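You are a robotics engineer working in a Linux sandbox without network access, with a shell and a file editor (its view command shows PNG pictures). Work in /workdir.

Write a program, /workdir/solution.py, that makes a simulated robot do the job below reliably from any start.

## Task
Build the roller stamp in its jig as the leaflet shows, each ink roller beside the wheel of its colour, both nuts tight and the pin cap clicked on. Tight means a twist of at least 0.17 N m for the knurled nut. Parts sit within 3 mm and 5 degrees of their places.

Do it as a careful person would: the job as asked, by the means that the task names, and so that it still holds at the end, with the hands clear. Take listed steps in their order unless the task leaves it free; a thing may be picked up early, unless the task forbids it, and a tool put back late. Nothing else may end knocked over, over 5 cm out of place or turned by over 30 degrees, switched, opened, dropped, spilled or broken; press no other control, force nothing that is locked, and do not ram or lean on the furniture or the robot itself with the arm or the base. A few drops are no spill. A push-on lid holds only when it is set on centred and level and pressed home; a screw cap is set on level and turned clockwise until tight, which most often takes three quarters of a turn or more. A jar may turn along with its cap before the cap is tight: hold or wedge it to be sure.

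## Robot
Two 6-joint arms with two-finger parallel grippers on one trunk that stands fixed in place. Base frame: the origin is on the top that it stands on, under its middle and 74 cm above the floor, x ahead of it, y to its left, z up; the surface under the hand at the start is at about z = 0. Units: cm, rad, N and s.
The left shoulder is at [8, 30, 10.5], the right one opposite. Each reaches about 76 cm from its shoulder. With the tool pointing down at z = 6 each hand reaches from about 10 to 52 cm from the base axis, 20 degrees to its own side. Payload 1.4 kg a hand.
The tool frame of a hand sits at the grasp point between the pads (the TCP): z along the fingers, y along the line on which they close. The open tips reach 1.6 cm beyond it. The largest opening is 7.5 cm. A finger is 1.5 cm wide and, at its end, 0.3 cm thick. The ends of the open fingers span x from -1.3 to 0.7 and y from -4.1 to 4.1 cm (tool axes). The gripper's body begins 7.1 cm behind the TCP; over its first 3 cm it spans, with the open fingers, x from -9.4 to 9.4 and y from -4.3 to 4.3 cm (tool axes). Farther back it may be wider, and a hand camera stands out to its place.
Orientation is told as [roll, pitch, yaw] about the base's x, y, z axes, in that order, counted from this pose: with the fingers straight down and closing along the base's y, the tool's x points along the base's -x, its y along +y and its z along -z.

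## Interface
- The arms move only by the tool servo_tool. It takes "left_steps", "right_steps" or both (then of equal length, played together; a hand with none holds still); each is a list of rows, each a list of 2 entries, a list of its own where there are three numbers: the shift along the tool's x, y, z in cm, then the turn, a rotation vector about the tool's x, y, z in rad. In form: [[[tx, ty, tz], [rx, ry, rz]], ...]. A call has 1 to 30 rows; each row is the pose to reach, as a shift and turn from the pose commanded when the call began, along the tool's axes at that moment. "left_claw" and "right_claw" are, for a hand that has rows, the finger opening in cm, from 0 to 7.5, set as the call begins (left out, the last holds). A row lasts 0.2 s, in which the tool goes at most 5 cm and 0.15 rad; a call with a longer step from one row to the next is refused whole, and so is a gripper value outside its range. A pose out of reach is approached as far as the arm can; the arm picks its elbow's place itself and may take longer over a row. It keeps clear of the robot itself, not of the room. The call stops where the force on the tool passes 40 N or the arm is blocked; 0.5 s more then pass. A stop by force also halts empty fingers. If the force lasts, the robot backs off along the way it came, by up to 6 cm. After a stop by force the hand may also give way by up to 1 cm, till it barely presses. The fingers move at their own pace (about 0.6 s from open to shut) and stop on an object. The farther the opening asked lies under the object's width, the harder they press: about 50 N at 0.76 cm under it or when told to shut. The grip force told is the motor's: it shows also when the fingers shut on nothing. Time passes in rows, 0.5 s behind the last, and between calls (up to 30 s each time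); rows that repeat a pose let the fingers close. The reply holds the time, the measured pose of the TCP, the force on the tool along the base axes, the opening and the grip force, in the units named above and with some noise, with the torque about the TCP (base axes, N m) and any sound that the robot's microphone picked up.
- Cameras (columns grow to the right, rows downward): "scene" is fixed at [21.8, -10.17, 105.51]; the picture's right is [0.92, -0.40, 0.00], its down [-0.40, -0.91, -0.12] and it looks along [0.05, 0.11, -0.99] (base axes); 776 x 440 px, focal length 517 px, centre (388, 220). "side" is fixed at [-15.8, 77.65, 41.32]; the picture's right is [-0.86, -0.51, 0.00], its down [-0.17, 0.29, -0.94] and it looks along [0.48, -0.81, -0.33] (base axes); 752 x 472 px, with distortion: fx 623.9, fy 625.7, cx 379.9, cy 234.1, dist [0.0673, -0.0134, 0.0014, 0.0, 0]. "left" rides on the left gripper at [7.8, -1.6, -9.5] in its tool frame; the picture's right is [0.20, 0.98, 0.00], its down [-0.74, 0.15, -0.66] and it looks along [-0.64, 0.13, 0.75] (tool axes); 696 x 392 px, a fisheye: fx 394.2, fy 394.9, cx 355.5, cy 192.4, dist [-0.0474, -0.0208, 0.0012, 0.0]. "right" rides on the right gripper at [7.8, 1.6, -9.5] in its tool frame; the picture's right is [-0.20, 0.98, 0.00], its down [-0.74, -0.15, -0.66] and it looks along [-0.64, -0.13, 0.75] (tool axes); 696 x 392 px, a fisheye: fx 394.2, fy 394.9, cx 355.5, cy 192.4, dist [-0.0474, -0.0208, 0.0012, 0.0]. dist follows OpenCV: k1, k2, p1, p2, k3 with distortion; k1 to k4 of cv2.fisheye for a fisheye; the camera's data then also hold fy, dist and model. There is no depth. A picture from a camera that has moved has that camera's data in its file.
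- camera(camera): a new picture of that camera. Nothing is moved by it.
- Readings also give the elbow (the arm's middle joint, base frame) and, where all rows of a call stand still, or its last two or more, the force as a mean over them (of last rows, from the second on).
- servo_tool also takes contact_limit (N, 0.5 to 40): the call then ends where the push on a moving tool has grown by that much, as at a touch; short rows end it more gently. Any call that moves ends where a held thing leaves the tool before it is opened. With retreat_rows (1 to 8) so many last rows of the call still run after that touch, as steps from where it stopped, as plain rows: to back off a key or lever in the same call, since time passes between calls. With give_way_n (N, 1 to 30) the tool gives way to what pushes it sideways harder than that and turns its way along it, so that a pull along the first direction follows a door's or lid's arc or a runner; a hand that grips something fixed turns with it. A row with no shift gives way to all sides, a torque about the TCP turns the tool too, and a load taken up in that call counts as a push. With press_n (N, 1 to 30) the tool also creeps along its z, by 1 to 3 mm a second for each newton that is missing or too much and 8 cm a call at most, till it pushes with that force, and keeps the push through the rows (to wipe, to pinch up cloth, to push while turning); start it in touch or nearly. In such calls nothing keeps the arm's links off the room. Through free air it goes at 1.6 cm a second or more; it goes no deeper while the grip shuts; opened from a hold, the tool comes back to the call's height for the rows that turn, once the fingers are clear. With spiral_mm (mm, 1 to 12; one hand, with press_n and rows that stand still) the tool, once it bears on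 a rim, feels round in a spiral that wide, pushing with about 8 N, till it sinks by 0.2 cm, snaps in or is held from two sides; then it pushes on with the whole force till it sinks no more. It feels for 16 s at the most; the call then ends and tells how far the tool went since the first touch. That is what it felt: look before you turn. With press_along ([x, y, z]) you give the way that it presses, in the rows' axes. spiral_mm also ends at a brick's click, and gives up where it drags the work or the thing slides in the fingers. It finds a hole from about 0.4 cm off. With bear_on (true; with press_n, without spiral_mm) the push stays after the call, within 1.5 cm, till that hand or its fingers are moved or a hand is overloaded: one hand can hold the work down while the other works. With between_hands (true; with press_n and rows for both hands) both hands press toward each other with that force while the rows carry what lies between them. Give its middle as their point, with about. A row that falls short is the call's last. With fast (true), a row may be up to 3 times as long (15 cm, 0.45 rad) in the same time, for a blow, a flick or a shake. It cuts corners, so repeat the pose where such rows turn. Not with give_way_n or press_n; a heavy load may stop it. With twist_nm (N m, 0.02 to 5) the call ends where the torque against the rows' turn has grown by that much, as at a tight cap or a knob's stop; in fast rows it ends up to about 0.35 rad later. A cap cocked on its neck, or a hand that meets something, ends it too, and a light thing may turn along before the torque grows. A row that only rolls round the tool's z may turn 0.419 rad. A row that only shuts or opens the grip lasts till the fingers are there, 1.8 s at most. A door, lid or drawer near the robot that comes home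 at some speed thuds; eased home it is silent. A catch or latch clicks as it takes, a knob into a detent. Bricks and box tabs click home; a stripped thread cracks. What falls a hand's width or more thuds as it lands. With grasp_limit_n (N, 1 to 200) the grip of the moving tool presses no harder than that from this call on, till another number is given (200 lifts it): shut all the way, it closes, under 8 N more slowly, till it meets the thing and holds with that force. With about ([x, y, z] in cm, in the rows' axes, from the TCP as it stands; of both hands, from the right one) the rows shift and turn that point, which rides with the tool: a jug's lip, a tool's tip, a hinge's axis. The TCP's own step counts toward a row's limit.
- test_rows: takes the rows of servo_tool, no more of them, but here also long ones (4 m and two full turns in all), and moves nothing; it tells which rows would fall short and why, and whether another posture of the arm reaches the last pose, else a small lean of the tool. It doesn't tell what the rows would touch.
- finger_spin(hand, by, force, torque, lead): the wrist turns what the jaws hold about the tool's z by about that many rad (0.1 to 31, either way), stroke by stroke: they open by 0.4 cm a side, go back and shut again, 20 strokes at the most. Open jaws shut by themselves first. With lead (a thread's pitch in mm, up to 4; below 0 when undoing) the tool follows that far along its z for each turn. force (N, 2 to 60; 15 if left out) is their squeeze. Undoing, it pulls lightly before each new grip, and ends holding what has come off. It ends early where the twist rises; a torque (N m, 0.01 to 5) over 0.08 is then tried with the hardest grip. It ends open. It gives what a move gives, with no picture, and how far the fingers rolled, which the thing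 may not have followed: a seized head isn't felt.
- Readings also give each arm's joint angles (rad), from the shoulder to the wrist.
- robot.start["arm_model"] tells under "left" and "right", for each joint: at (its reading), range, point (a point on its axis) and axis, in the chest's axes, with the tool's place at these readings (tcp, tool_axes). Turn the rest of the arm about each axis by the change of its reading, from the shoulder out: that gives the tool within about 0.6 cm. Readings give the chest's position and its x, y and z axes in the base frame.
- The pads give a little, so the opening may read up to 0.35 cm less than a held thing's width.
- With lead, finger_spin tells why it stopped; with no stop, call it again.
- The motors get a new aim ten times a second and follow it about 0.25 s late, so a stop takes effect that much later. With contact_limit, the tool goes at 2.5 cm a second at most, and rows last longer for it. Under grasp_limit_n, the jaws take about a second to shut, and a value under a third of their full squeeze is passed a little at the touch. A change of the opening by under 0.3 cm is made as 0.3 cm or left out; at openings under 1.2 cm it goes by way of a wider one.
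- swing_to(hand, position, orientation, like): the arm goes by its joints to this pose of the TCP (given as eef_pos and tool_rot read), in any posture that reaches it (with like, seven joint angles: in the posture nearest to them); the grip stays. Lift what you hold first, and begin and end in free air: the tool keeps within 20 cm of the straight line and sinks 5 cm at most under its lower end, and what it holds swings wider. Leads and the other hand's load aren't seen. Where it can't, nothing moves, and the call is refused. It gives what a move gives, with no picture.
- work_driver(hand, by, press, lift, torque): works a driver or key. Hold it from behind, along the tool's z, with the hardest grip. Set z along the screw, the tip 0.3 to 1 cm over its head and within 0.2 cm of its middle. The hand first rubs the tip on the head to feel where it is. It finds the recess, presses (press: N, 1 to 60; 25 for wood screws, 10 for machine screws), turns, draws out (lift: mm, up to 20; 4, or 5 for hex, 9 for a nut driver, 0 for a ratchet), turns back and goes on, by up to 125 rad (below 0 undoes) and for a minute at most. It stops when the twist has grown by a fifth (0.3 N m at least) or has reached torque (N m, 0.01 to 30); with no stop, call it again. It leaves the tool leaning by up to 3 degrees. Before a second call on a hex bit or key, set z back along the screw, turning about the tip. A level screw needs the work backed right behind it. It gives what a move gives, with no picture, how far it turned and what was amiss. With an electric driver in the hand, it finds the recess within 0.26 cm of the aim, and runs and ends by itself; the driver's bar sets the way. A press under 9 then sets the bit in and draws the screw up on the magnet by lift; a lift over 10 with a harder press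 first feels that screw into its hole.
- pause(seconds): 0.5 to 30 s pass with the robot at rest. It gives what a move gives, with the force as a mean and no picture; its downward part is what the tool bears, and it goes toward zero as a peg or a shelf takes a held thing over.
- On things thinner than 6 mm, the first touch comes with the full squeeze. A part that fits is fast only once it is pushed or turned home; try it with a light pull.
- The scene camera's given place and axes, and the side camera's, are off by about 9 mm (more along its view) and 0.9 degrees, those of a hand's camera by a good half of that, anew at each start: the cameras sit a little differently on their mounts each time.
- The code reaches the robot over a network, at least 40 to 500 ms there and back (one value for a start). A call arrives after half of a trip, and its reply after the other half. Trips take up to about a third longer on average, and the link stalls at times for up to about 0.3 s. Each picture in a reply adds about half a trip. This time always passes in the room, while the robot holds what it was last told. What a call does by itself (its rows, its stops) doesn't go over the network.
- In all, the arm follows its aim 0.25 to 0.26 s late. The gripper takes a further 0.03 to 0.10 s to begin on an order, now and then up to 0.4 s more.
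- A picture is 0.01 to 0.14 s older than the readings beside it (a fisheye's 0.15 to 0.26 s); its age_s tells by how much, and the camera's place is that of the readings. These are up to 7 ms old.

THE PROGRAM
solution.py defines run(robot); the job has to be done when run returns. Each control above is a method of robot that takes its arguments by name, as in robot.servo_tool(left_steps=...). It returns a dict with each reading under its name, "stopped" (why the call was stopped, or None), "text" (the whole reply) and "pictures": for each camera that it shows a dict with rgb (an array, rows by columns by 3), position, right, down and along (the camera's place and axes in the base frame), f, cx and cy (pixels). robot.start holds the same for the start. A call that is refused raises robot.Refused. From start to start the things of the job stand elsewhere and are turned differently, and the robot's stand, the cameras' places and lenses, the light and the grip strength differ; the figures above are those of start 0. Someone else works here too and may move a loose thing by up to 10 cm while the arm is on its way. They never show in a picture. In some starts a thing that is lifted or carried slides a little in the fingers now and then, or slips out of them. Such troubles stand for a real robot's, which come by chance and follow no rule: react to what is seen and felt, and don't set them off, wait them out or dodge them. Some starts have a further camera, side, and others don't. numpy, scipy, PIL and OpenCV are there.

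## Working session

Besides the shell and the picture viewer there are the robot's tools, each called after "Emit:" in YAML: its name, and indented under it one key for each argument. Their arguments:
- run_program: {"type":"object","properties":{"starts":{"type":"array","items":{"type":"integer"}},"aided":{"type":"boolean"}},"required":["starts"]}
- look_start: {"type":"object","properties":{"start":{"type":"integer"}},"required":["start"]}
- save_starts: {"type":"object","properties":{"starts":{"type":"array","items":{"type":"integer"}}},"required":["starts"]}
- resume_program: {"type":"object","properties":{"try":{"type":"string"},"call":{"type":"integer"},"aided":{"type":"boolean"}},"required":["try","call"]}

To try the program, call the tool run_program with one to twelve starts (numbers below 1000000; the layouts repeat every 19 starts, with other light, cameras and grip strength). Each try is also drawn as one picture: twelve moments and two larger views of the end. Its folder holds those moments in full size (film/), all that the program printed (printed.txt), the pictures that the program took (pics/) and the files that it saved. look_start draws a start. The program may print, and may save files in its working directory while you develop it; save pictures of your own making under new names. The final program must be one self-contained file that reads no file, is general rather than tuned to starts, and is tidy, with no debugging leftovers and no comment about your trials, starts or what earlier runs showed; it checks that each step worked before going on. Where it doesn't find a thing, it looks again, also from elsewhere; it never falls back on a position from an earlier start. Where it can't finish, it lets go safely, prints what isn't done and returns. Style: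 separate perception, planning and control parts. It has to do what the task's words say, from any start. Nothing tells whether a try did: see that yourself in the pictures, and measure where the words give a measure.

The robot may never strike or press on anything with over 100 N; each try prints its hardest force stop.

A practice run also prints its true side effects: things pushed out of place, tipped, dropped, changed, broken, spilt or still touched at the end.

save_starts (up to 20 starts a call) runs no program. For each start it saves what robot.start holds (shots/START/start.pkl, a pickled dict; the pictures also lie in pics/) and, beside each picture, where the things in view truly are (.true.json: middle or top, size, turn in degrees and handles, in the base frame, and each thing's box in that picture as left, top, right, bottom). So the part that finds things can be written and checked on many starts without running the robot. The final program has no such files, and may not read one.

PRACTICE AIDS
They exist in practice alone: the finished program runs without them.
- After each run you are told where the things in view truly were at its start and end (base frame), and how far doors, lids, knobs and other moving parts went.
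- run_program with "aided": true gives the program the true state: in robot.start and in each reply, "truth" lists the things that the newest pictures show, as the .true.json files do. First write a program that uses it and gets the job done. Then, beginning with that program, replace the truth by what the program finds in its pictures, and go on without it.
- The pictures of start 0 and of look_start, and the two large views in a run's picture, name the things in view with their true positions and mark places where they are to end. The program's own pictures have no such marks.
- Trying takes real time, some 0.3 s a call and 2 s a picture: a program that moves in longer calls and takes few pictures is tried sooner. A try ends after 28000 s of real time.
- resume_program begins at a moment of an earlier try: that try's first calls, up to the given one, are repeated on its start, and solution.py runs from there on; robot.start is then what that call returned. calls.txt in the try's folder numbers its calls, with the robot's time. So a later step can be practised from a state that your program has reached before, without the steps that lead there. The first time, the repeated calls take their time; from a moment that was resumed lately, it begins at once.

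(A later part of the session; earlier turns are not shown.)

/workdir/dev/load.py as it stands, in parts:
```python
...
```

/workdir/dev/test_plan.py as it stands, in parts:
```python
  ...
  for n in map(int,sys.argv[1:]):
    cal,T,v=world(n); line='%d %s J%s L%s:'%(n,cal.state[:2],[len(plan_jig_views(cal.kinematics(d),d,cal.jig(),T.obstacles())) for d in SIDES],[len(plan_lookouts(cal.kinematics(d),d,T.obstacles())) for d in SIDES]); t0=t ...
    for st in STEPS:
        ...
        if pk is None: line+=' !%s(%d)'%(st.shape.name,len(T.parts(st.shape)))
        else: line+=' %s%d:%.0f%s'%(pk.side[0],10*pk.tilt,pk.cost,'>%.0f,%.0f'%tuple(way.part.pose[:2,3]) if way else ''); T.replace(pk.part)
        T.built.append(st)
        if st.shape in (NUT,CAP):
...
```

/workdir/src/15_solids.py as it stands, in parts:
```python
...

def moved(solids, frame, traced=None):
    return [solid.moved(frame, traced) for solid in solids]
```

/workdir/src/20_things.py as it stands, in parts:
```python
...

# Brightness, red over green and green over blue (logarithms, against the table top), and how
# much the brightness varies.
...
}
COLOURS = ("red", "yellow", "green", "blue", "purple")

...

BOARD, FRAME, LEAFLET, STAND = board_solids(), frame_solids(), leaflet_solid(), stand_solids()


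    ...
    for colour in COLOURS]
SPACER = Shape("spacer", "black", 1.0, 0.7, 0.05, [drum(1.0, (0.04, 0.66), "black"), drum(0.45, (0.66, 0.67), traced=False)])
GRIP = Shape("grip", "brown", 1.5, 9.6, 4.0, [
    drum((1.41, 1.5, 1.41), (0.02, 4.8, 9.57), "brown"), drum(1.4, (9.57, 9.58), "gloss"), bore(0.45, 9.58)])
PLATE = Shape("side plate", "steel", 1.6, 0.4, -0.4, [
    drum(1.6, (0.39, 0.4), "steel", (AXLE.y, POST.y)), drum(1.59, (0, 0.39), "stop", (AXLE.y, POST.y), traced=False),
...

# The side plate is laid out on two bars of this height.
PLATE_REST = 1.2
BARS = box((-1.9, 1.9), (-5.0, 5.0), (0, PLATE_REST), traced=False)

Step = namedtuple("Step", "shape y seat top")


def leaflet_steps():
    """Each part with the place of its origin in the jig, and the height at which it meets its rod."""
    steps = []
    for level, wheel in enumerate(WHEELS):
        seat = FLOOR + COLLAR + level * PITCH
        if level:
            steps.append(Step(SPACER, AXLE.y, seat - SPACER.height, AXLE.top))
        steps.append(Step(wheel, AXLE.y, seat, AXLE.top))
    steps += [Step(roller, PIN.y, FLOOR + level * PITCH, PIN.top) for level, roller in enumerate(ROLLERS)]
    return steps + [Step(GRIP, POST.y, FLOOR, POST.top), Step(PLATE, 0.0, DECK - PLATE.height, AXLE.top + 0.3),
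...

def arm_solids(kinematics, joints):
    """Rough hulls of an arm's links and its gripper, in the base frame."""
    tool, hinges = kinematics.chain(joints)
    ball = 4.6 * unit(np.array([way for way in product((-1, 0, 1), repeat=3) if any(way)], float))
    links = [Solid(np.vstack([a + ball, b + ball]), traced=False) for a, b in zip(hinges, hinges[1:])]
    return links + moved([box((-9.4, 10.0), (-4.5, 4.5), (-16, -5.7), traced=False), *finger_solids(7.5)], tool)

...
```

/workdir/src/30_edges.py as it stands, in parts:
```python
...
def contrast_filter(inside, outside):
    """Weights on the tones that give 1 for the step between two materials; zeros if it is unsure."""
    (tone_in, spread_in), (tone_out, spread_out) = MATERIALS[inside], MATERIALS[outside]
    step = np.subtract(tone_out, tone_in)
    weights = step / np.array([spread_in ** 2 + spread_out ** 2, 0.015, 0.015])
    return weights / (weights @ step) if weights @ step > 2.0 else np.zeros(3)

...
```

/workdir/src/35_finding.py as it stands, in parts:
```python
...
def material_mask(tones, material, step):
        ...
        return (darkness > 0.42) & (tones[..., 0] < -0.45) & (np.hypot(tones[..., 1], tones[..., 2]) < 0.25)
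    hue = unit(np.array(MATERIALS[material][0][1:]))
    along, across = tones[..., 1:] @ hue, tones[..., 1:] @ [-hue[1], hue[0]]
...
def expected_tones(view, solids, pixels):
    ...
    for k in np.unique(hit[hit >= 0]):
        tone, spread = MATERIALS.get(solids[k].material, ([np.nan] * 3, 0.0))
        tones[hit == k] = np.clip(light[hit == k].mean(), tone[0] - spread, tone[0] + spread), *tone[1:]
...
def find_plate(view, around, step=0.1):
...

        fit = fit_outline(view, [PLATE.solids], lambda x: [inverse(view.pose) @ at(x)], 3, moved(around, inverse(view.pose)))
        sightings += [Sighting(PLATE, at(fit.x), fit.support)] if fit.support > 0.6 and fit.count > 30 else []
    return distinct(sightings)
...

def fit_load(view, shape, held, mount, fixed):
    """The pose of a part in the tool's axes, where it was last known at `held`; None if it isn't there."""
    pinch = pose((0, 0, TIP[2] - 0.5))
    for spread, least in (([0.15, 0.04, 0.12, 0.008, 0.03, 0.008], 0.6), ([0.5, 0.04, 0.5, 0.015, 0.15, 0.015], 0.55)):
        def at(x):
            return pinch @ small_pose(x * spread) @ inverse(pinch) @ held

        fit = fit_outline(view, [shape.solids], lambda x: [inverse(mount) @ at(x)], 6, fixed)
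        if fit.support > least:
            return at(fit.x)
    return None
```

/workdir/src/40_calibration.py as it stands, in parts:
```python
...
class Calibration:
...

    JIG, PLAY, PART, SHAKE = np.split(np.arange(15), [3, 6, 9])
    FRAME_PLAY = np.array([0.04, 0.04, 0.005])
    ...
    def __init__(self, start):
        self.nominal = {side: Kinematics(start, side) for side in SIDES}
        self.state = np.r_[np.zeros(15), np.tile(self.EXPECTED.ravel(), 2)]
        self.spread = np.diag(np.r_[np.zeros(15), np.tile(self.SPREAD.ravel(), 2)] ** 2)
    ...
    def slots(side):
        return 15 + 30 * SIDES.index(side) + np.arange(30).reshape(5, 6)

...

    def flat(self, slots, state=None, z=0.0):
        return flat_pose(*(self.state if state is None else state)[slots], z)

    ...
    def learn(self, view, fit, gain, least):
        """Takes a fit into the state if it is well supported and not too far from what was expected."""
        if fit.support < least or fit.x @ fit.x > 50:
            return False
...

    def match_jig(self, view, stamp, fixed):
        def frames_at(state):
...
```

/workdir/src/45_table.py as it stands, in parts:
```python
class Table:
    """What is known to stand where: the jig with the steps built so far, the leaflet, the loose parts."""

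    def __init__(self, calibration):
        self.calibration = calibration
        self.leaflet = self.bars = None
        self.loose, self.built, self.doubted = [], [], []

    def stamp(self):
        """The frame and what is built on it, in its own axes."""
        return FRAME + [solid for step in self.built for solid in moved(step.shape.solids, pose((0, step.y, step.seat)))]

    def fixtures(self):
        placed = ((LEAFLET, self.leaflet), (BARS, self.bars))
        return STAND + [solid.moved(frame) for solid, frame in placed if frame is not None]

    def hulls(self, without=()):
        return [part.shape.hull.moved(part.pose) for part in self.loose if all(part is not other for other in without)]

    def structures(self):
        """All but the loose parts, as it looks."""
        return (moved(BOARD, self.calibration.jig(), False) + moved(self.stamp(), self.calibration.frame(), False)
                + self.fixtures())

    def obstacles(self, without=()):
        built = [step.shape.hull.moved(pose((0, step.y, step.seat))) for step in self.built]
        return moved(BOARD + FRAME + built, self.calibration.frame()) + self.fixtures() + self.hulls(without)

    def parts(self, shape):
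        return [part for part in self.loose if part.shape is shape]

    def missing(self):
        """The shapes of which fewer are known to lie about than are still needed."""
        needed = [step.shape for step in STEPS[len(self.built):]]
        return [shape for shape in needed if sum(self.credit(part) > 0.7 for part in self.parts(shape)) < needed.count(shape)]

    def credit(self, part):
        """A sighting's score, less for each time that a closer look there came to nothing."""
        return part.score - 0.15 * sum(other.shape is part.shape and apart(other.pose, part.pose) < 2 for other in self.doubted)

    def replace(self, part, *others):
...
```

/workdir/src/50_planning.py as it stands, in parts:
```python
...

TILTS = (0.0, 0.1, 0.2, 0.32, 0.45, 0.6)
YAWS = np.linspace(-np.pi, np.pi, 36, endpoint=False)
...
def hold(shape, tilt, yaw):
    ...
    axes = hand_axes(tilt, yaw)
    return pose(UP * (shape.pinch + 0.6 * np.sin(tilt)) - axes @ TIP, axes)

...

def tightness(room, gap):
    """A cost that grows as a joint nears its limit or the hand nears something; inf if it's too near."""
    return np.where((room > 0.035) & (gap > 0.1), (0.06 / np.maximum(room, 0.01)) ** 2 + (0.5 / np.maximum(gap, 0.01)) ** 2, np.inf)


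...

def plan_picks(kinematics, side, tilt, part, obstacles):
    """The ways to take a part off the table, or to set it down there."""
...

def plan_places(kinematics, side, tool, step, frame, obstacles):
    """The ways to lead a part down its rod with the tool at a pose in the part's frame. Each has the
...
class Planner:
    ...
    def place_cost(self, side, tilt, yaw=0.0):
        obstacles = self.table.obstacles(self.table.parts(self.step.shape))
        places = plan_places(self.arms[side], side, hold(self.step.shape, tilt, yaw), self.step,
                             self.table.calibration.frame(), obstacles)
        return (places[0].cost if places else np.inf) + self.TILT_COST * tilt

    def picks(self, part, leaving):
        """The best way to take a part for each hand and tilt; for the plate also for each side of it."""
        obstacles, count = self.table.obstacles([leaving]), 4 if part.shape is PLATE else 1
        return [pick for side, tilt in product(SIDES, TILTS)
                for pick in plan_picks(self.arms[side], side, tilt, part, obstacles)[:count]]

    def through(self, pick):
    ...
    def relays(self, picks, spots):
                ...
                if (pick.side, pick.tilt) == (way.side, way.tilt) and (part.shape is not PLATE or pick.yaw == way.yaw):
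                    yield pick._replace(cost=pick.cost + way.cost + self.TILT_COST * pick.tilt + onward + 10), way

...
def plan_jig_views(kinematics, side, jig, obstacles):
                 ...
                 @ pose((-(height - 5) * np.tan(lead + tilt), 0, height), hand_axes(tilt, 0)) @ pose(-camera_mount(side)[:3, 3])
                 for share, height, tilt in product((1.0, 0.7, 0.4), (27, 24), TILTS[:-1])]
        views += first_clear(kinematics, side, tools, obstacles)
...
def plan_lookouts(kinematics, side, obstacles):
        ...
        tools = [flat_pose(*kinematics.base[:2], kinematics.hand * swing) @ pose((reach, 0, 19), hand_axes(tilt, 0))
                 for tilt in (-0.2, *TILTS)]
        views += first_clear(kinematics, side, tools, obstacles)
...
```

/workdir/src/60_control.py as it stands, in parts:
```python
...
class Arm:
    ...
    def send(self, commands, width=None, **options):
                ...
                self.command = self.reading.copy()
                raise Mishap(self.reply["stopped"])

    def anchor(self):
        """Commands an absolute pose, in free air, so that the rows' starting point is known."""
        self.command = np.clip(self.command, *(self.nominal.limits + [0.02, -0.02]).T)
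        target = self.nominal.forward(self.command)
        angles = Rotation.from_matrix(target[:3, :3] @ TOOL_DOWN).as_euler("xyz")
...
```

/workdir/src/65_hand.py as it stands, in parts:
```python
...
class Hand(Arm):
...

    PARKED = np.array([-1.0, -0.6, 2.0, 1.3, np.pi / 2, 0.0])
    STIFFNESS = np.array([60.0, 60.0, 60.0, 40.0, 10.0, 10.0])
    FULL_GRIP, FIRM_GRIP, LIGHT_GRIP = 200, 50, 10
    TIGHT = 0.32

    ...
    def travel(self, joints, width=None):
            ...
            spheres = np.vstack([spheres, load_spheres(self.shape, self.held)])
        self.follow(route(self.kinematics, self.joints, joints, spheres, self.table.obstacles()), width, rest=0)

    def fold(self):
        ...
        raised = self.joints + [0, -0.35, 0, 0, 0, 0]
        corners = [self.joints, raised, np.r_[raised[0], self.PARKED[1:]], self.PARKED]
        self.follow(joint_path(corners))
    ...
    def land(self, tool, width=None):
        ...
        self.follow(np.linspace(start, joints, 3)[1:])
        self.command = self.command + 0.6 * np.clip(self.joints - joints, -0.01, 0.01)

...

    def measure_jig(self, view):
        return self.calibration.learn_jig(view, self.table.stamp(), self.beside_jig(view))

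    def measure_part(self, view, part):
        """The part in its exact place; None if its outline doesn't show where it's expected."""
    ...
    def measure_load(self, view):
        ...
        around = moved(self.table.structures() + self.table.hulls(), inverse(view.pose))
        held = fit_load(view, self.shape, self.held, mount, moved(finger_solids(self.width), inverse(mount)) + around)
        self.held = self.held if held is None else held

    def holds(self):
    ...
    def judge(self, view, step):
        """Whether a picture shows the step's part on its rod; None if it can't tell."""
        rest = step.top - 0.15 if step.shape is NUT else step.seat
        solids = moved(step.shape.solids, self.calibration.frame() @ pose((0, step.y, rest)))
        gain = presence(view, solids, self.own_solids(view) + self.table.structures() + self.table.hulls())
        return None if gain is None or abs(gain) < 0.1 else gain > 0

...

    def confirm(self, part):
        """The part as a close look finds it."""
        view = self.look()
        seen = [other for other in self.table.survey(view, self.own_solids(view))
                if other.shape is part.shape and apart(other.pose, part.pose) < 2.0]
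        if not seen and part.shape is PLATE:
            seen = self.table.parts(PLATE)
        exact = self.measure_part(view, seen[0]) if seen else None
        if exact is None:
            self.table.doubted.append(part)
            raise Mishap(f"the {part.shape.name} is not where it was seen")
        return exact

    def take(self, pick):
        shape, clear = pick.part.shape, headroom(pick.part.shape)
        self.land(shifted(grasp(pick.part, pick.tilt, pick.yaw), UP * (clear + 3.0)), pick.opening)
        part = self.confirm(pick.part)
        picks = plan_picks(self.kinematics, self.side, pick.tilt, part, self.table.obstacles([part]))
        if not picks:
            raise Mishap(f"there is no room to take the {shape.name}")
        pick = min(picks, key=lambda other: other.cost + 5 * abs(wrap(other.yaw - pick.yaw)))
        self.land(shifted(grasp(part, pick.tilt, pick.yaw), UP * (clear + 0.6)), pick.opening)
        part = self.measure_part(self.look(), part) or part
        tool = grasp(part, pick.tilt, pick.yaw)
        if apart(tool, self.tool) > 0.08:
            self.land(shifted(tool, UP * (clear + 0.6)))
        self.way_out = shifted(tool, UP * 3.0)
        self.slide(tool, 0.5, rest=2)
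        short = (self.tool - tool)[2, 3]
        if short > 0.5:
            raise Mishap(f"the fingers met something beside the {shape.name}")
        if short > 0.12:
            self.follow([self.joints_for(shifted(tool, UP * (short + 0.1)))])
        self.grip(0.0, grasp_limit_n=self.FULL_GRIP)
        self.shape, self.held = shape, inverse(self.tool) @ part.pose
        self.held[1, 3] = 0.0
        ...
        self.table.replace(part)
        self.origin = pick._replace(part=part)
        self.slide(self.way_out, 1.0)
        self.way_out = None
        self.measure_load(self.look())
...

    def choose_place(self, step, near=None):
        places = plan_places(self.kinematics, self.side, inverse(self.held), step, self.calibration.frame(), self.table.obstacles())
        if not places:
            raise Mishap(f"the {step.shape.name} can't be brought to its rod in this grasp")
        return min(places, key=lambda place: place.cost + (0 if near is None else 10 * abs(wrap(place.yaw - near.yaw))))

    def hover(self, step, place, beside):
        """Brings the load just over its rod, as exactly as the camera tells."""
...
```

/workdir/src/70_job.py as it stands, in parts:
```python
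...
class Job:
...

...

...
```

```bash
cd /workdir && cp -r src dev/src_016 && python - <<'E'
import re
def sub(f,a,b,n=1):
    s=open('src/'+f).read(); assert s.count(a)>=1,(f,a); assert n==0 or s.count(a)==n,(f,a,s.count(a)); open('src/'+f,'w').write(s.replace(a,b))

# ---- solids
sub('15_solids.py','''def moved(solids''','''def capsule(start, end, radius, count=48):
    """The hull of a ball that goes from one point to another."""
    heights, angles = np.linspace(-1, 1, count), np.arange(count) * np.pi * (3 - 5 ** 0.5)
    ball = radius * np.column_stack([*(np.sqrt(1 - heights ** 2) * [np.cos(angles), np.sin(angles)]), heights])
    return Solid(np.vstack([start + ball, end + ball]), traced=False)


def moved(solids''')

# ---- things
s=open('src/20_things.py').read()
a=s.index('# Brightness, red'); b=s.index('COLOURS =')
s=s[:a]+'''# Tones are brightness, red over green and green over blue (logarithms, against the table top).
Material = namedtuple("Material", "tones light_spread hue_spread", defaults=(0.25, 0.087))
MATERIALS = {
    "table": Material((0.0, 0.0, 0.0), 0.2),
    "wood": Material((-0.3, 0.25, 0.32), 0.15),
    "stop": Material((-0.75, 0.3, 0.17), 0.15),
    "steel": Material((0.0, -0.03, -0.06), 0.6),
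    "rod": Material((-0.35, 0.0, 0.0), 0.6),
    "finger": Material((-1.1, 0.0, 0.0)),
    "black": Material((-1.1, -0.03, -0.06)),
    "bore": Material((-1.5, 0.0, 0.0), 0.3, 0.2),
    "hub": Material((0.15, 0.0, 0.0), 0.2),
    "tread": Material((-0.4, 0.15, 0.15)),
    "brass": Material((-0.4, 0.15, 0.6), 0.6, 0.15),
    "thread": Material((-1.3, 0.2, 0.75), 0.3, 0.2),
    "gloss": Material((-0.45, 0.25, 0.04), 0.6, 0.25),
    "brown": Material((-0.65, 0.3, 0.06), 0.4),
    "red": Material((-0.6, 0.95, 0.0)),
    "yellow": Material((-0.25, 0.14, 0.85)),
    "green": Material((-0.55, -0.63, 0.46)),
    "blue": Material((-0.5, -0.37, -0.55)),
    "purple": Material((-0.45, 0.35, -0.68)),
}
'''+s[b:]
open('src/20_things.py','w').write(s)
sub('20_things.py','''BOARD, FRAME, LEAFLET, STAND = board_solids(), frame_solids(), leaflet_solid(), stand_solids()
''','''BOARD, FRAME, LEAFLET, STAND = board_solids(), frame_solids(), [leaflet_solid()], stand_solids()

# The room round the arms' feet, which the robot doesn't let a hand enter.
GUARDS = [guard for y in (-30.0, 30.0) for guard in
          (capsule((6, y - 7.9, 3), (6, y + 7.9, 3), 5.3, 120), capsule((6, y, 0), (6, y, 9.3), 7.3, 120))]

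# Rough hulls of what stands on either side of this kit, from the jig: stamps, another kit and its leaflet.
NEIGHBOURS = [box((20, 33), (23, 37), (0, 4), traced=False), box((-30, 15), (-87, -41), (0, 4), traced=False),
              leaflet_solid().moved(pose((15, -62, 0)))]
''')
sub('20_things.py','drum((1.41, 1.5, 1.41), (0.02, 4.8, 9.57), "brown"), drum(1.4, (9.57, 9.58), "gloss"), bore(0.45, 9.58)])',
 'drum((1.43, 1.5, 1.44), (0.02, 4.8, 9.57), "brown"), drum(1.43, (9.57, 9.58), "gloss"), bore(0.49, 9.58)])')
sub('20_things.py','''# The side plate is laid out on two bars of this height.
PLATE_REST = 1.2
BARS = box((-1.9, 1.9), (-5.0, 5.0), (0, PLATE_REST), traced=False)
''','''# The side plate is laid out on two joined bars of this height.
PLATE_REST = 1.2
BARS = [box((-1.95, 1.95), (3.7 * end, 4.7 * end), (0, PLATE_REST), "wood", False) for end in (-1, 1)] + [
    box((-0.65, 0.65), (-3.7, 3.7), (0, 0.6), traced=False)]
''')
sub('20_things.py','''    ball = 4.6 * unit(np.array([way for way in product((-1, 0, 1), repeat=3) if any(way)], float))
    links = [Solid(np.vstack([a + ball, b + ball]), traced=False) for a, b in zip(hinges, hinges[1:])]
''','''    links = [capsule(a, b, 4.6) for a, b in zip(hinges, hinges[1:])]
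''')
sub('20_things.py','''def arm_solids(''','''PARKED = np.array([-1.0, -0.6, 2.0, 1.3, np.pi / 2, 0.0])


def arm_solids(''')

# ---- edges
sub('30_edges.py','''    (tone_in, spread_in), (tone_out, spread_out) = MATERIALS[inside], MATERIALS[outside]
    step = np.subtract(tone_out, tone_in)
    weights = step / np.array([spread_in ** 2 + spread_out ** 2, 0.015, 0.015])
''','''    pair = MATERIALS[inside], MATERIALS[outside]
    step = np.subtract(pair[1].tones, pair[0].tones)
    weights = step / sum(np.square([side.light_spread, side.hue_spread, side.hue_spread]) for side in pair)
''')
# ---- finding
sub('35_finding.py','MATERIALS[material][0][1:]','MATERIALS[material].tones[1:]')
sub('35_finding.py','tone, spread = MATERIALS.get(solids[k].material, ([np.nan] * 3, 0.0))','tone, spread, _ = MATERIALS.get(solids[k].material, Material([np.nan] * 3))')
s=open('src/35_finding.py').read()
s=s[:s.index('def fit_load')]+'''def fit_load(view, shape, held, mount, fixed):
    """The pose of a part in the tool's axes, where it was last known at `held` but may have slid or
    swung since, and how well the picture supports that."""
    pinch, down = pose((0, 0, TIP[2] - 0.5)), -held[:3, 2]

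    def attempt(drop, spread):
        def at(x):
            return pinch @ small_pose(x * spread) @ inverse(pinch) @ shifted(held, down * drop)

        fit = fit_outline(view, [shape.solids], lambda x: [inverse(mount) @ at(x)], 6, fixed)
        return at(fit.x), fit.support

    near = attempt(0.0, [0.15, 0.04, 0.12, 0.008, 0.03, 0.008])
    if near[1] > 0.65:
        return near
    far = [attempt(drop, [0.5, 0.04, 0.5, 0.015, 0.12, 0.015]) for drop in np.arange(0, shape.height - shape.pinch, 1.0)]
    best = max(far, key=lambda result: result[1])
    return best if best[1] > near[1] + 0.08 else near
'''
open('src/35_finding.py','w').write(s)

# ---- calibration
f='40_calibration.py'
sub(f,'np.split(np.arange(15), [3, 6, 9])','np.split(np.arange(16), [3, 6, 10])')
sub(f,'np.zeros(15)','np.zeros(16)',2)
sub(f,'return 15 + 30','return 16 + 30')
sub(f,'''    def flat(self, slots, state=None, z=0.0):
        return flat_pose(*(self.state if state is None else state)[slots], z)''','''    def flat(self, slots, state=None):
        return flat_pose(*(self.state if state is None else state)[slots])''')
s=open('src/'+f).read()
s=s[:s.index('    def match_jig')]+'''    def match_jig(self, view, stamp, fixed, step=None):
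        """Fits the jig with the stamp in it; with a step, also that part, wherever its rod may hold it."""
        bodies = [BOARD, stamp]
        if step:
            bodies.append(step.shape.solids)
            slack = (step.rest - step.seat) / 2
            self.restart(self.PART, (0, step.y, 0, step.seat + slack), (0.02, 0.02, 0, slack + 0.03))

        def frames_at(state):
            frames = [self.jig(state), self.frame(state), self.frame(state) @ self.flat(self.PART, state)]
            return inverse(self.camera(view, state)) @ np.array(frames[:len(bodies)])

        return self.match(view, bodies, frames_at, fixed)

    def learn_jig(self, view, stamp, fixed, step=None):
        return self.learn(view, *self.match_jig(view, stamp, fixed, step), 0.47)

    def orient_jig(self, view, fixed):
        """Turns the jig's pose by half a turn if the picture shows the pin on the other side."""
        supports = []
        for _ in range(2):
            supports.append(self.match_jig(view, FRAME, fixed)[0].support)
            self.state[self.JIG[2]] += np.pi
        self.state[self.JIG[2]] = wrap(self.state[self.JIG[2]] + np.pi * (supports[1] > supports[0] + 0.05))

    def learn_part(self, view, part, fixed, least):
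        """The exact pose of a part that is expected roughly; None if its outline isn't there."""
        x, y, z = part.pose[:3, 3]
        self.restart(self.PART, (x, y, heading(part.pose), z), (0.6, 0.6, 0.04 * (part.shape is PLATE), 0))

        def frames_at(state):
            return [inverse(self.camera(view, state)) @ self.flat(self.PART, state)]

        return self.flat(self.PART) if self.learn(view, *self.match(view, [part.shape.solids], frames_at, fixed), least) else None
'''
open('src/'+f,'w').write(s)
sub(f,'if fit.support < least or fit.x @ fit.x > 50:','if fit.support < least or fit.count < 25 or fit.x @ fit.x > 50:')

sub('20_things.py','''Step = namedtuple("Step", "shape y seat top")


def leaflet_steps():
    """Each part with the place of its origin in the jig, and the height at which it meets its rod."""
    steps = []
    for level, wheel in enumerate(WHEELS):
        seat = FLOOR + COLLAR + level * PITCH
        if level:
            steps.append(Step(SPACER, AXLE.y, seat - SPACER.height, AXLE.top))
        steps.append(Step(wheel, AXLE.y, seat, AXLE.top))
''','''class Step(namedtuple("Step", "shape y seat top")):
    """A part with the place of its origin in the jig, and the height at which it meets its rod."""

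    @property
    def rest(self):
        """The height at which the part stays when it's let go."""
        return self.top - 0.12 if self.shape is NUT else self.seat + 0.1 * (self.shape is CAP)


def leaflet_steps():
    steps = []
    for level, wheel in enumerate(WHEELS):
        seat = FLOOR + COLLAR + level * PITCH
        if level:
            steps.append(Step(SPACER, AXLE.y, seat - SPACER.height, AXLE.top))
        steps.append(Step(wheel, AXLE.y, seat, AXLE.top))
''')
sub('20_things.py','''traced=False)]

class Step''','''traced=False)]


class Step''')

open('src/45_table.py','w').write('''class Table:
    """What is known to stand where: the jig with the steps built so far, the leaflet, the loose parts."""

    def __init__(self, calibration):
        self.calibration = calibration
        self.parked = {side: arm_solids(calibration.nominal[side], PARKED) for side in SIDES}
        self.leaflet = self.bars = None
        self.loose, self.built, self.doubted, self.tried = [], [], [], []
        self.taken = 0

    def stamp(self, without=None):
        """The frame and what is built on it, in its own axes."""
        return FRAME + [solid for step in self.built if step is not without
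                        for solid in moved(step.shape.solids, pose((0, step.y, step.seat)))]

    def fixtures(self):
        placed = ((LEAFLET, self.leaflet), (BARS, self.bars))
        return STAND + [solid for solids, frame in placed if frame is not None for solid in moved(solids, frame)]

    def neighbours(self):
        return moved(NEIGHBOURS, pose(self.calibration.jig()[:3, 3]))

    def hulls(self, without=()):
        """Hulls of the sightings that are sure, and of the best others as far as such parts are left."""
        left, hulls = [step.shape for step in STEPS[self.taken:]], []
        for part in sorted(self.loose, key=self.credit, reverse=True):
            if (part.shape in left or self.credit(part) > 0.88) and all(part is not other for other in without):
                hulls.append(part.shape.hull.moved(part.pose))
            if part.shape in left:
                left.remove(part.shape)
        return hulls

    def structures(self):
        """All but the loose parts, as it looks."""
        return (moved(BOARD, self.calibration.jig(), False) + moved(self.stamp(), self.calibration.frame(), False)
                + self.fixtures())

    def obstacles(self, side=None, without=()):
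        """What one hand, or both, have to keep clear of."""
        built = [step.shape.hull.moved(pose((0, step.y, step.seat))) for step in self.built]
        arms = [solid for other in SIDES if other != side for solid in self.parked[other]]
        return (moved(BOARD + FRAME + built, self.calibration.frame()) + self.fixtures() + self.neighbours()
                + self.hulls(without) + GUARDS + arms)

    def parts(self, shape):
        return [part for part in self.loose if part.shape is shape]

    def missing(self):
        """The shapes of which fewer are known to lie about than are still needed."""
        needed = [step.shape for step in STEPS[len(self.built):]]
        return [shape for shape in needed if sum(self.credit(part) > 0.7 for part in self.parts(shape)) < needed.count(shape)]

    def credit(self, part):
        """A sighting's score, less for each time that a closer look there came to nothing."""
        return part.score - 0.15 * sum(other.shape is part.shape and apart(other.pose, part.pose) < 2 for other in self.doubted)

    def replace(self, part, *others):
        self.loose = [other for other in self.loose if other is not part] + list(others)

    def survey(self, view, robot_solids):
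        """Takes in the loose parts that a picture shows and returns them; those that it lacks lose credit."""
        self.taken = len(self.built)
        shapes = list(dict.fromkeys(step.shape for step in STEPS[self.taken:]))
        seen = find_plate(view, self.structures() + robot_solids)[:1] if PLATE in shapes else []
        if seen and self.bars is None:
            self.bars = flat_pose(*seen[0].pose[:2, 3], heading(seen[0].pose))
        if seen and apart(seen[0].pose, self.bars) > 2.5:
            seen = [seen[0]._replace(pose=shifted(seen[0].pose, -UP * PLATE_REST))]
        around = self.structures() + robot_solids
        plates = [solid for part in seen or self.parts(PLATE) for solid in moved(PLATE.solids, part.pose)]
        seen += [part._replace(score=part.score - 0.15 * (not stands_free(part, self.neighbours())))
                 for part in find_round_parts(view, [shape for shape in shapes if shape is not PLATE], around + plates)]
        tops = np.array([part.pose[:3, 3] + UP * part.shape.height for part in self.loose]).reshape(-1, 3)
        earlier = [part._replace(score=part.score * (0.6 if shown else 0.98))
                   for part, shown in zip(self.loose, in_sight(view, tops, around)) if part.shape in shapes]
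        earlier = [part for part in earlier if all(apart(part.pose, new.pose) > new.shape.radius for new in seen
                                                   if new.shape is part.shape)]
        self.loose = [part for part in distinct(seen + earlier) if part.score > 0.35]
        return [part for part in self.loose if any(part is new for new in seen)]
''')

# ---- planning
f='50_planning.py'
sub(f,'TILTS = (0.0, 0.1, 0.2, 0.32, 0.45, 0.6)','TILTS = (0.0, 0.1, 0.2, 0.32, 0.45, 0.6, -0.25, -0.5)')
sub(f,'0.6 * np.sin(tilt))','0.6 * np.sin(abs(tilt)))')
sub(f,'''def tightness(room, gap):
    """A cost that grows as a joint nears its limit or the hand nears something; inf if it's too near."""
    return np.where((room > 0.035) & (gap > 0.1), (0.06 / np.maximum(room, 0.01)) ** 2 + (0.5 / np.maximum(gap, 0.01)) ** 2, np.inf)
''','''def tightness(room, gap, least=0.1):
    """A cost that grows as a joint nears its limit or the hand nears something; inf if it's too near."""
    cost = (0.06 / np.maximum(room, 0.01)) ** 2 + (0.5 / np.maximum(gap, 0.1)) ** 2 + 200 * np.maximum(0.1 - gap, 0)
    return np.where((room > 0.035) & (gap > least), cost, np.inf)
''')
s=open('src/'+f).read()
a=s.index('def plan_picks'); b=s.index('def plan_places')
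s=s[:a]+'''def hidden_share(part, eyes, obstacles):
    """How much of a part's top is hidden from each of some points."""
    shares = np.zeros(len(eyes))
    for way in ((1, 0, 0), (0, 1, 0), (-1, 0, 0), (0, -1, 0)):
        point = apply(part.pose, 0.7 * part.shape.radius * np.array(way) + UP * part.shape.height)
        _, depth = nearest_solid(moved(obstacles, pose(-point)), unit(eyes - point))
        shares += (depth < np.linalg.norm(eyes - point, axis=1)) / 4
    return shares


def plan_picks(kinematics, side, tilt, part, obstacles, tried=()):
    """The ways to take a part off the table, or to set it down there; ways like those tried cost more."""
    shape = part.shape
    yaws = np.array([-np.pi / 2, np.pi / 2]) if shape is PLATE else YAWS
    tools = np.array([grasp(part, tilt, yaw) for yaw in yaws])
    rises = np.r_[0.0, 0.7, 1.5, np.linspace(2.5, headroom(shape) + 3.0, 3)]
    obstacles = [solid for solid in obstacles if solid.distance(part.pose[:3, 3]) < 35]
    extras = 8.0 * hidden_share(part, (tools @ camera_mount(side))[:, :3, 3] + UP * 2.0, obstacles)
    for old in tried:
        if old.side == side and old.part.shape is shape and apart(old.part.pose, part.pose) < 2.0:
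            extras += 15 * np.exp(-(wrap(yaws - old.yaw) / 0.5) ** 2 - ((tilt - old.tilt) / 0.3) ** 2)
    picks = []
    for margin, extra in ((0.8, 0.0), (0.35, 2.0)):
        opening = 2 * (shape.radius + margin)
        room, gaps = column_room(kinematics, tools, rises, hand_spheres(side, opening), obstacles)
        costs = tightness(room.min(1), gaps.min(1), -0.15) + extras + extra
        picks += [Pick(cost, side, tilt, yaw, opening, part) for cost, yaw in zip(costs, yaws) if np.isfinite(cost)]
    return sorted(picks, key=COST)


def plan_first_look(kinematics, pick, obstacles):
    """A tool pose over a pick; for a tall part it stands back, so that the camera sees all of it."""
    shape = pick.part.shape
    tool = shifted(grasp(pick.part, pick.tilt, pick.yaw), UP * (headroom(shape) + 3.0))
    back = unit(tool[:3, 0] * [1, 1, 0]) * shape.height * (shape is GRIP)
    return (first_clear(kinematics, pick.side, [shifted(tool, back * share) for share in (0.5, 0.3)], obstacles) + [tool])[0]


'''+s[b:]
open('src/'+f,'w').write(s)
sub(f,'obstacles = self.table.obstacles(self.table.parts(self.step.shape))','obstacles = self.table.obstacles(side, self.table.parts(self.step.shape))')
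sub(f,'+ self.TILT_COST * tilt\n','+ self.TILT_COST * abs(tilt)\n')
sub(f,'self.TILT_COST * pick.tilt','self.TILT_COST * abs(pick.tilt)')
sub(f,'''        obstacles, count = self.table.obstacles([leaving]), 4 if part.shape is PLATE else 1
        return [pick for side, tilt in product(SIDES, TILTS)
                for pick in plan_picks(self.arms[side], side, tilt, part, obstacles)[:count]]
''','''        obstacles, count = {side: self.table.obstacles(side, [leaving]) for side in SIDES}, 4 if part.shape is PLATE else 1
        return [pick for side, tilt in product(SIDES, TILTS)
                for pick in plan_picks(self.arms[side], side, tilt, part, obstacles[side], self.table.tried)[:count]]
''')
sub(f,'TILTS[:-1])]','TILTS[:5])]')
sub(f,'(-0.2, *TILTS)]','(-0.2, *TILTS[:6])]')

# ---- control
f='60_control.py'
sub(f,'''                raise Mishap(self.reply["stopped"])
''','''                raise Mishap(self.reply["stopped"])
            if f"{self.side} hand out of reach" in self.reply["text"]:
                self.command = self.reading.copy()
                self.anchor()
                raise Mishap(f"the {self.side} hand can't get where it should")
''')
sub(f,'"""Commands an absolute pose, in free air, so that','"""Commands an absolute pose, so that')

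f='65_hand.py'
sub(f,'    PARKED = np.array([-1.0, -0.6, 2.0, 1.3, np.pi / 2, 0.0])\n','')
sub(f,'self.PARKED','PARKED',0)
sub(f,'spheres, self.table.obstacles()), width','spheres, self.table.obstacles(self.side)), width')
sub(f,'''        self.command = self.command + 0.6''','''        if np.linalg.norm((self.tool - tool)[:3, 3]) > 1.2:
            raise Mishap(f"something holds up the {self.side} hand")
        self.command = self.command + 0.6''')
sub(f,'''    def measure_jig(self, view):
        return self.calibration.learn_jig(view, self.table.stamp(), self.beside_jig(view))

    def measure_part(self, view, part):''','''    def measure_jig(self, view, step=None):
        """Whether the stamp shows as it should; with a step, the height of that part is measured too."""
        return self.calibration.learn_jig(view, self.table.stamp(step), self.beside_jig(view), step)

    def measure_part(self, view, part, least=0.55):''')
sub(f,'moved(around, inverse(view.pose)))\n        if exact','moved(around, inverse(view.pose)), least)\n        if exact')
sub(f,'''        held = fit_load(view, self.shape, self.held, mount, moved(finger_solids(self.width), inverse(mount)) + around)
        self.held = self.held if held is None else held
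''','''        held, support = fit_load(view, self.shape, self.held, mount, moved(finger_solids(self.width), inverse(mount)) + around)
        if support < 0.4:
            raise Mishap(f"the {self.shape.name} does not sit in the fingers as it should")
        self.held = held
''')
sub(f,'''        rest = step.top - 0.15 if step.shape is NUT else step.seat
        solids = moved(step.shape.solids, self.calibration.frame() @ pose((0, step.y, rest)))''','''        solids = moved(step.shape.solids, self.calibration.frame() @ pose((0, step.y, step.rest)))''')
sub(f,'else gain > 0','else bool(gain > 0)')
s=open('src/'+f).read()
a=s.index('    def confirm'); b=s.index('        self.grip(0.0, grasp_limit_n=self.FULL_GRIP)\n        self.shape, self.held')
s=s[:a]+'''    def confirm(self, part):
        """The part as a close look finds it."""
        view = self.look()
        seen = self.table.survey(view, self.own_solids(view))
        near = [other for other in self.table.parts(part.shape) if apart(other.pose, part.pose) < 2.0]
        best = max(near, key=self.table.credit, default=part)
        exact = self.measure_part(view, best, 0.55 if part.shape is PLATE or any(best is other for other in seen) else 0.72)
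        if exact is None:
            self.table.doubted.append(part)
            raise Mishap(f"the {part.shape.name} is not where it was seen")
        return exact

    def take(self, pick):
        shape, clear, tried = pick.part.shape, headroom(pick.part.shape), list(self.table.tried)
        self.table.tried.append(pick)
        self.land(plan_first_look(self.kinematics, pick, self.table.obstacles(self.side)), pick.opening)
        part = self.confirm(pick.part)
        picks = plan_picks(self.kinematics, self.side, pick.tilt, part, self.table.obstacles(self.side, [part]), tried)
        if not picks:
            raise Mishap(f"there is no room to take the {shape.name}")
        self.table.tried[-1] = pick = min(picks, key=lambda other: other.cost + 5 * abs(wrap(other.yaw - pick.yaw)))
        self.land(shifted(grasp(part, pick.tilt, pick.yaw), UP * (clear + 0.6)), pick.opening)
        part = self.measure_part(self.look(), part) or part
        tool = grasp(part, pick.tilt, pick.yaw)
        if apart(tool, self.tool) > 0.08:
            self.land(shifted(tool, UP * (clear + 0.6)))
        self.way_out = shifted(tool, UP * (clear + 1.4))
        self.slide(tool, 0.5, rest=2)
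        short = (self.tool - tool)[2, 3]
        if short > 0.5:
            raise Mishap(f"the fingers met something beside the {shape.name}")
        if short > 0.12:
            self.send([self.aim(self.joints_for(shifted(tool, -UP * 0.6 * short)), self.way)] * 2)
'''+s[b:]
open('src/'+f,'w').write(s)
sub(f,'''        self.origin = pick._replace(part=part)
        self.slide(self.way_out, 1.0)
''','''        self.table.taken += 1
        self.origin = pick._replace(part=part)
        self.slide(shifted(tool, UP * 3.0), 1.0)
''')
sub(f,'''        places = plan_places(self.kinematics, self.side, inverse(self.held), step, self.calibration.frame(), self.table.obstacles())
''','''        places = plan_places(self.kinematics, self.side, inverse(self.held), step, self.calibration.frame(),
                             self.table.obstacles(self.side))
''')
sub(f,'''    def choose_place(self, step, near=None):''','''    def choose_place(self, step):''')
sub(f,'''        return min(places, key=lambda place: place.cost + (0 if near is None else 10 * abs(wrap(place.yaw - near.yaw))))''','''        return places[0]''')
sub(f,'''        self.land(self.over(step, place.yaw, step.top + 1.2, beside))
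        view = self.look()
        self.measure_load(view)
        if not self.measure_jig(view):
            self.land(self.over(step, place.yaw, step.top + 1.5, (-0.5, 0.5, 0)))
            self.measure_jig(self.look())
''','''        for aside in (beside, (-0.7, 0.7, 0), (-0.7, -0.7, 0)):
            self.land(self.over(step, place.yaw, step.top + 1.0 + 0.2 * step.shape.height, aside))
            view = self.look()
            self.measure_load(view)
            if self.measure_jig(view):
                break
        else:
            raise Mishap("the stamp does not show as it should")
''')
sub(f,'''        self.table.built.append(step)
        self.measure_jig(view)
        self.table.built.pop()
''','''        self.measure_jig(view, step)
''')
sub(f,'''        if not self.measure_jig(self.look()):
            raise Mishap("the stamp does not show as it should")
        self.land(self.over(step, place.yaw, step.top + 1.2))''','''        if not self.measure_jig(self.look(), step):
            raise Mishap("the stamp does not show as it should")
        self.land(self.over(step, place.yaw, step.top + 1.2))''')
f='70_job.py'
sub(f,'hand.side, self.table.obstacles()))','hand.side, self.table.obstacles(hand.side)))')
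sub(f,'''plan_jig_views(hand.kinematics, hand.side, self.calibration.jig(), self.table.obstacles()))''','''plan_jig_views(hand.kinematics, hand.side, self.calibration.jig(),
                                                           self.table.obstacles(hand.side)))''')
E
grep -n "obstacles()" src/*.py
```

```text
src/50_planning.py:218:    gaps = np.min([solid.distance(places + UP * 0.3) for solid in table.obstacles()], axis=0) - size
```

```bash
cd /workdir && sed -i 's/T.obstacles()/T.obstacles(d)/g; s/T.replace(pk.part)$/T.replace(pk.part)/' dev/test_plan.py && sed -i 's/        T.built.append(st)/        T.built.append(st); T.taken+=1/' dev/test_plan.py && (python dev/test_plan.py 0 1 2 3 4 5 6 7 8 9 > /tmp/p1.txt 2>&1 & python dev/test_plan.py 10 11 12 13 14 15 16 17 18 > /tmp/p2.txt 2>&1; wait); cat /tmp/p1.txt /tmp/p2.txt
```

```text
Still running in the background as job /tmp/bash_jobs.1000/aac7b6c41f9c (pid 5678).
```

```bash
cat /tmp/p1.txt /tmp/p2.txt
```

```text
0 [34.  3.] J[4, 4] L[6, 6]: l-2:2 l-2:2 l-2:1 l0:1 l0:1 l2:2 l0:1 l2:36 l0:1 l2:3 r6:4 r6:3 l2:2 l3:2 r4:2 l2:1 l3:5(l2 2.4) r3:5(r3 2.3) r-2:3(l3 0.0) 91s
1 [34.  3.] J[4, 4] L[6, 6]: l-2:2 l-2:2 l-2:1 l0:1 l0:1 l0:1 l0:1 r4:2 l0:1 l2:3 r6:4 r6:3 r6:3 l3:2 r3:2 l2:1 l4:6(l2 2.4) r3:5(r3 2.3) r3:2(l3 0.0) 54s
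2 [34.  3.] J[4, 4] L[6, 6]: l-2:2 l-2:2 l-2:1 l0:1 l0:1 l0:1 l0:1 l0:1 l0:1 r6:4 r6:4 r6:3 l2:2 r4:2 r3:2 l2:1 l4:6(l2 2.4) r3:5(r3 2.3) r3:2(r3 0.0) 54s
3 [34.  3.] J[4, 4] L[6, 6]: l-2:2 l-2:2 l-2:2 l0:1 l0:1 l0:1 l0:1 r4:2 l0:1 r6:4 r6:4 r6:3 l2:2 l2:2 r3:2 l2:1 l4:6(l2 2.4) r3:5(r3 2.3) r3:2(r3 0.0) 52s
4 [34.  3.] J[4, 4] L[6, 6]: l-2:2 l-2:2 l-2:1 l0:1 l0:1 l0:1 l0:1 r4:2 l0:1 r6:4 l2:3 r6:3 r-2:3 l2:2 r3:2 l2:1 l4:5(l2 2.4) r3:5(r3 2.3) l-2:2(r3 0.0) 50s
5 [34.  3.] J[4, 4] L[6, 6]: l-2:2 l-2:2 l-2:1 l0:1 l0:1 l0:1 l0:1 r4:2 l0:1 l2:3 r6:3 r6:3 l2:2 r4:2 r4:2 l2:1 l6:6(l2 2.4) r3:5(r3 2.3) r-5:4(l3 0.0) 49s
6 [34.  3.] J[4, 4] L[6, 6]: l-2:2 l-2:2 l2:2 l0:1 l0:1 r4:2 l0:1 r4:2 l0:1 r6:4 r6:4 r6:3 l2:2 l3:2 r3:2 l2:1 l2:7(l2 2.4) r3:5(r3 2.3) r3:2(l3 0.0) 52s
7 [34.  3.] J[4, 4] L[6, 6]: l-2:2 l-2:2 l-2:1 l2:2 l0:1 l-2:2 l0:1 r4:2 l-2:1 r6:4 r6:4 l2:3 r-2:3 l2:2 r3:2 l2:1 l4:5(l2 2.4) r3:5(r3 2.3) l2:2(l3 0.0) 47s
8 [29. -2.] J[4, 4] L[6, 6]: l-2:2 l-2:2 l-2:1 l0:1 l0:1 l0:1 l0:1 !spacer(1) l-2:1 r6:4 r6:4 r6:3 l2:2 r2:2 r2:1 r2:1 l4:5(l2 2.4) r1:4(r1 3.0) r2:2(r3 0.0) 57s
9 [34.  3.] J[4, 4] L[6, 6]: l-2:2 l-2:2 l-2:2 l0:1 l0:1 l0:1 l0:1 l-2:2 l0:1 l2:3 r6:4 r6:3 l2:2 l2:2 r3:2 l2:1 l3:5(l2 2.4) r3:5(r3 2.3) r3:2(l3 0.0) 47s
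10 [34.  8.] J[4, 4] L[6, 6]: l-2:2 l-2:2 l0:1 l-2:2 l0:1 l-5:3 l0:1 l2:6 l0:1 r6:4 l1:2 r6:4 l1:2 l1:2 r3:2 l2:1 l2:4(l1 2.8) l4:5(l3 2.1) r4:3(l3 0.0) 47s
11 [34. 13.] J[4, 4] L[6, 6]: l-2:1 l-2:2 l0:1 l0:1 l0:1 l0:1 l0:1 l0:1 l0:1 r6:8 l1:2 l1:2 l1:1 l1:1 r4:2 l1:1 l0:3(l1 2.8) l3:5(l2 2.3) l-2:2(l3 0.0) 52s
12 [34.  3.] J[4, 4] L[6, 6]: l-2:2 l-2:2 l-2:1 l3:2 l0:1 r4:2 l0:1 l4:3 l0:1 r6:4 r6:4 r6:3 l2:2 l2:2 r3:2 l2:1 l3:5(l2 2.4) r3:5(r3 2.3) r-2:3(r3 0.0) 47s
13 [34. 23.] J[4, 4] L[6, 6]: l-2:1 l0:2 l0:1 l0:1 l0:1 l0:1 l0:1 l0:3 l0:1 l0:2 l0:2 l0:1 l0:1 l0:1 l2:1 l0:1 l0:3(l1 3.0) l2:4(l1 2.8) l0:2(l3 0.0) 56s
14 [34. -2.] J[4, 4] L[6, 6]: l-2:2 l-2:2 l-2:1 r-2:2 l2:1 r-2:2 l2:1 r3:2 l2:1 r6:4 r6:4 r6:3 r3:3 r3:2 r3:2 l3:2 r4:6(l3 2.3) r4:6(r2 2.3) r-2:2(r3 0.0) 48s
15 [34.  3.] J[4, 4] L[6, 6]: l-2:2 l-2:2 l-2:1 l0:1 l0:1 l0:1 l0:1 l0:1 l-2:1 r6:4 r6:4 r6:3 r6:3 l3:2 r3:2 l2:1 l4:6(l2 2.4) r3:5(r3 2.3) l-2:2(l3 0.0) 58s
16 [34.  3.] J[4, 4] L[6, 6]: l-2:2 l-2:2 l-2:1 l0:1 l-5:2 l0:1 l1:1 r4:3 l0:1 r6:4 r6:4 r6:3 l2:2 l2:2 r3:2 l2:1 l3:6(l2 2.4) r3:5(r3 2.3) l2:2(l3 0.0) 50s
17 [29. -2.] J[4, 4] L[6, 6]: l-5:2 l-2:2 l-2:1 l0:1 l0:1 l0:2 l0:1 r2:2 l0:1 r6:4 r6:4 r6:3 r-5:54 l2:2 r-2:2 r2:1 l4:5(l2 2.4) r1:4(r1 2.6) l2:2(l3 0.0) 74s
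18 [34. 33.] J[4, 1] L[6, 6]: l-2:1 l0:2 l0:1 l0:1 l0:1 l0:1 l4:2 l0:1 l0:1 l0:2 l0:1 l0:1 l0:1 l0:1 l6:5 l0:1 l0:3(l1 3.1) l0:3(l1 3.1) l0:1(l3 0.0) 42s
```

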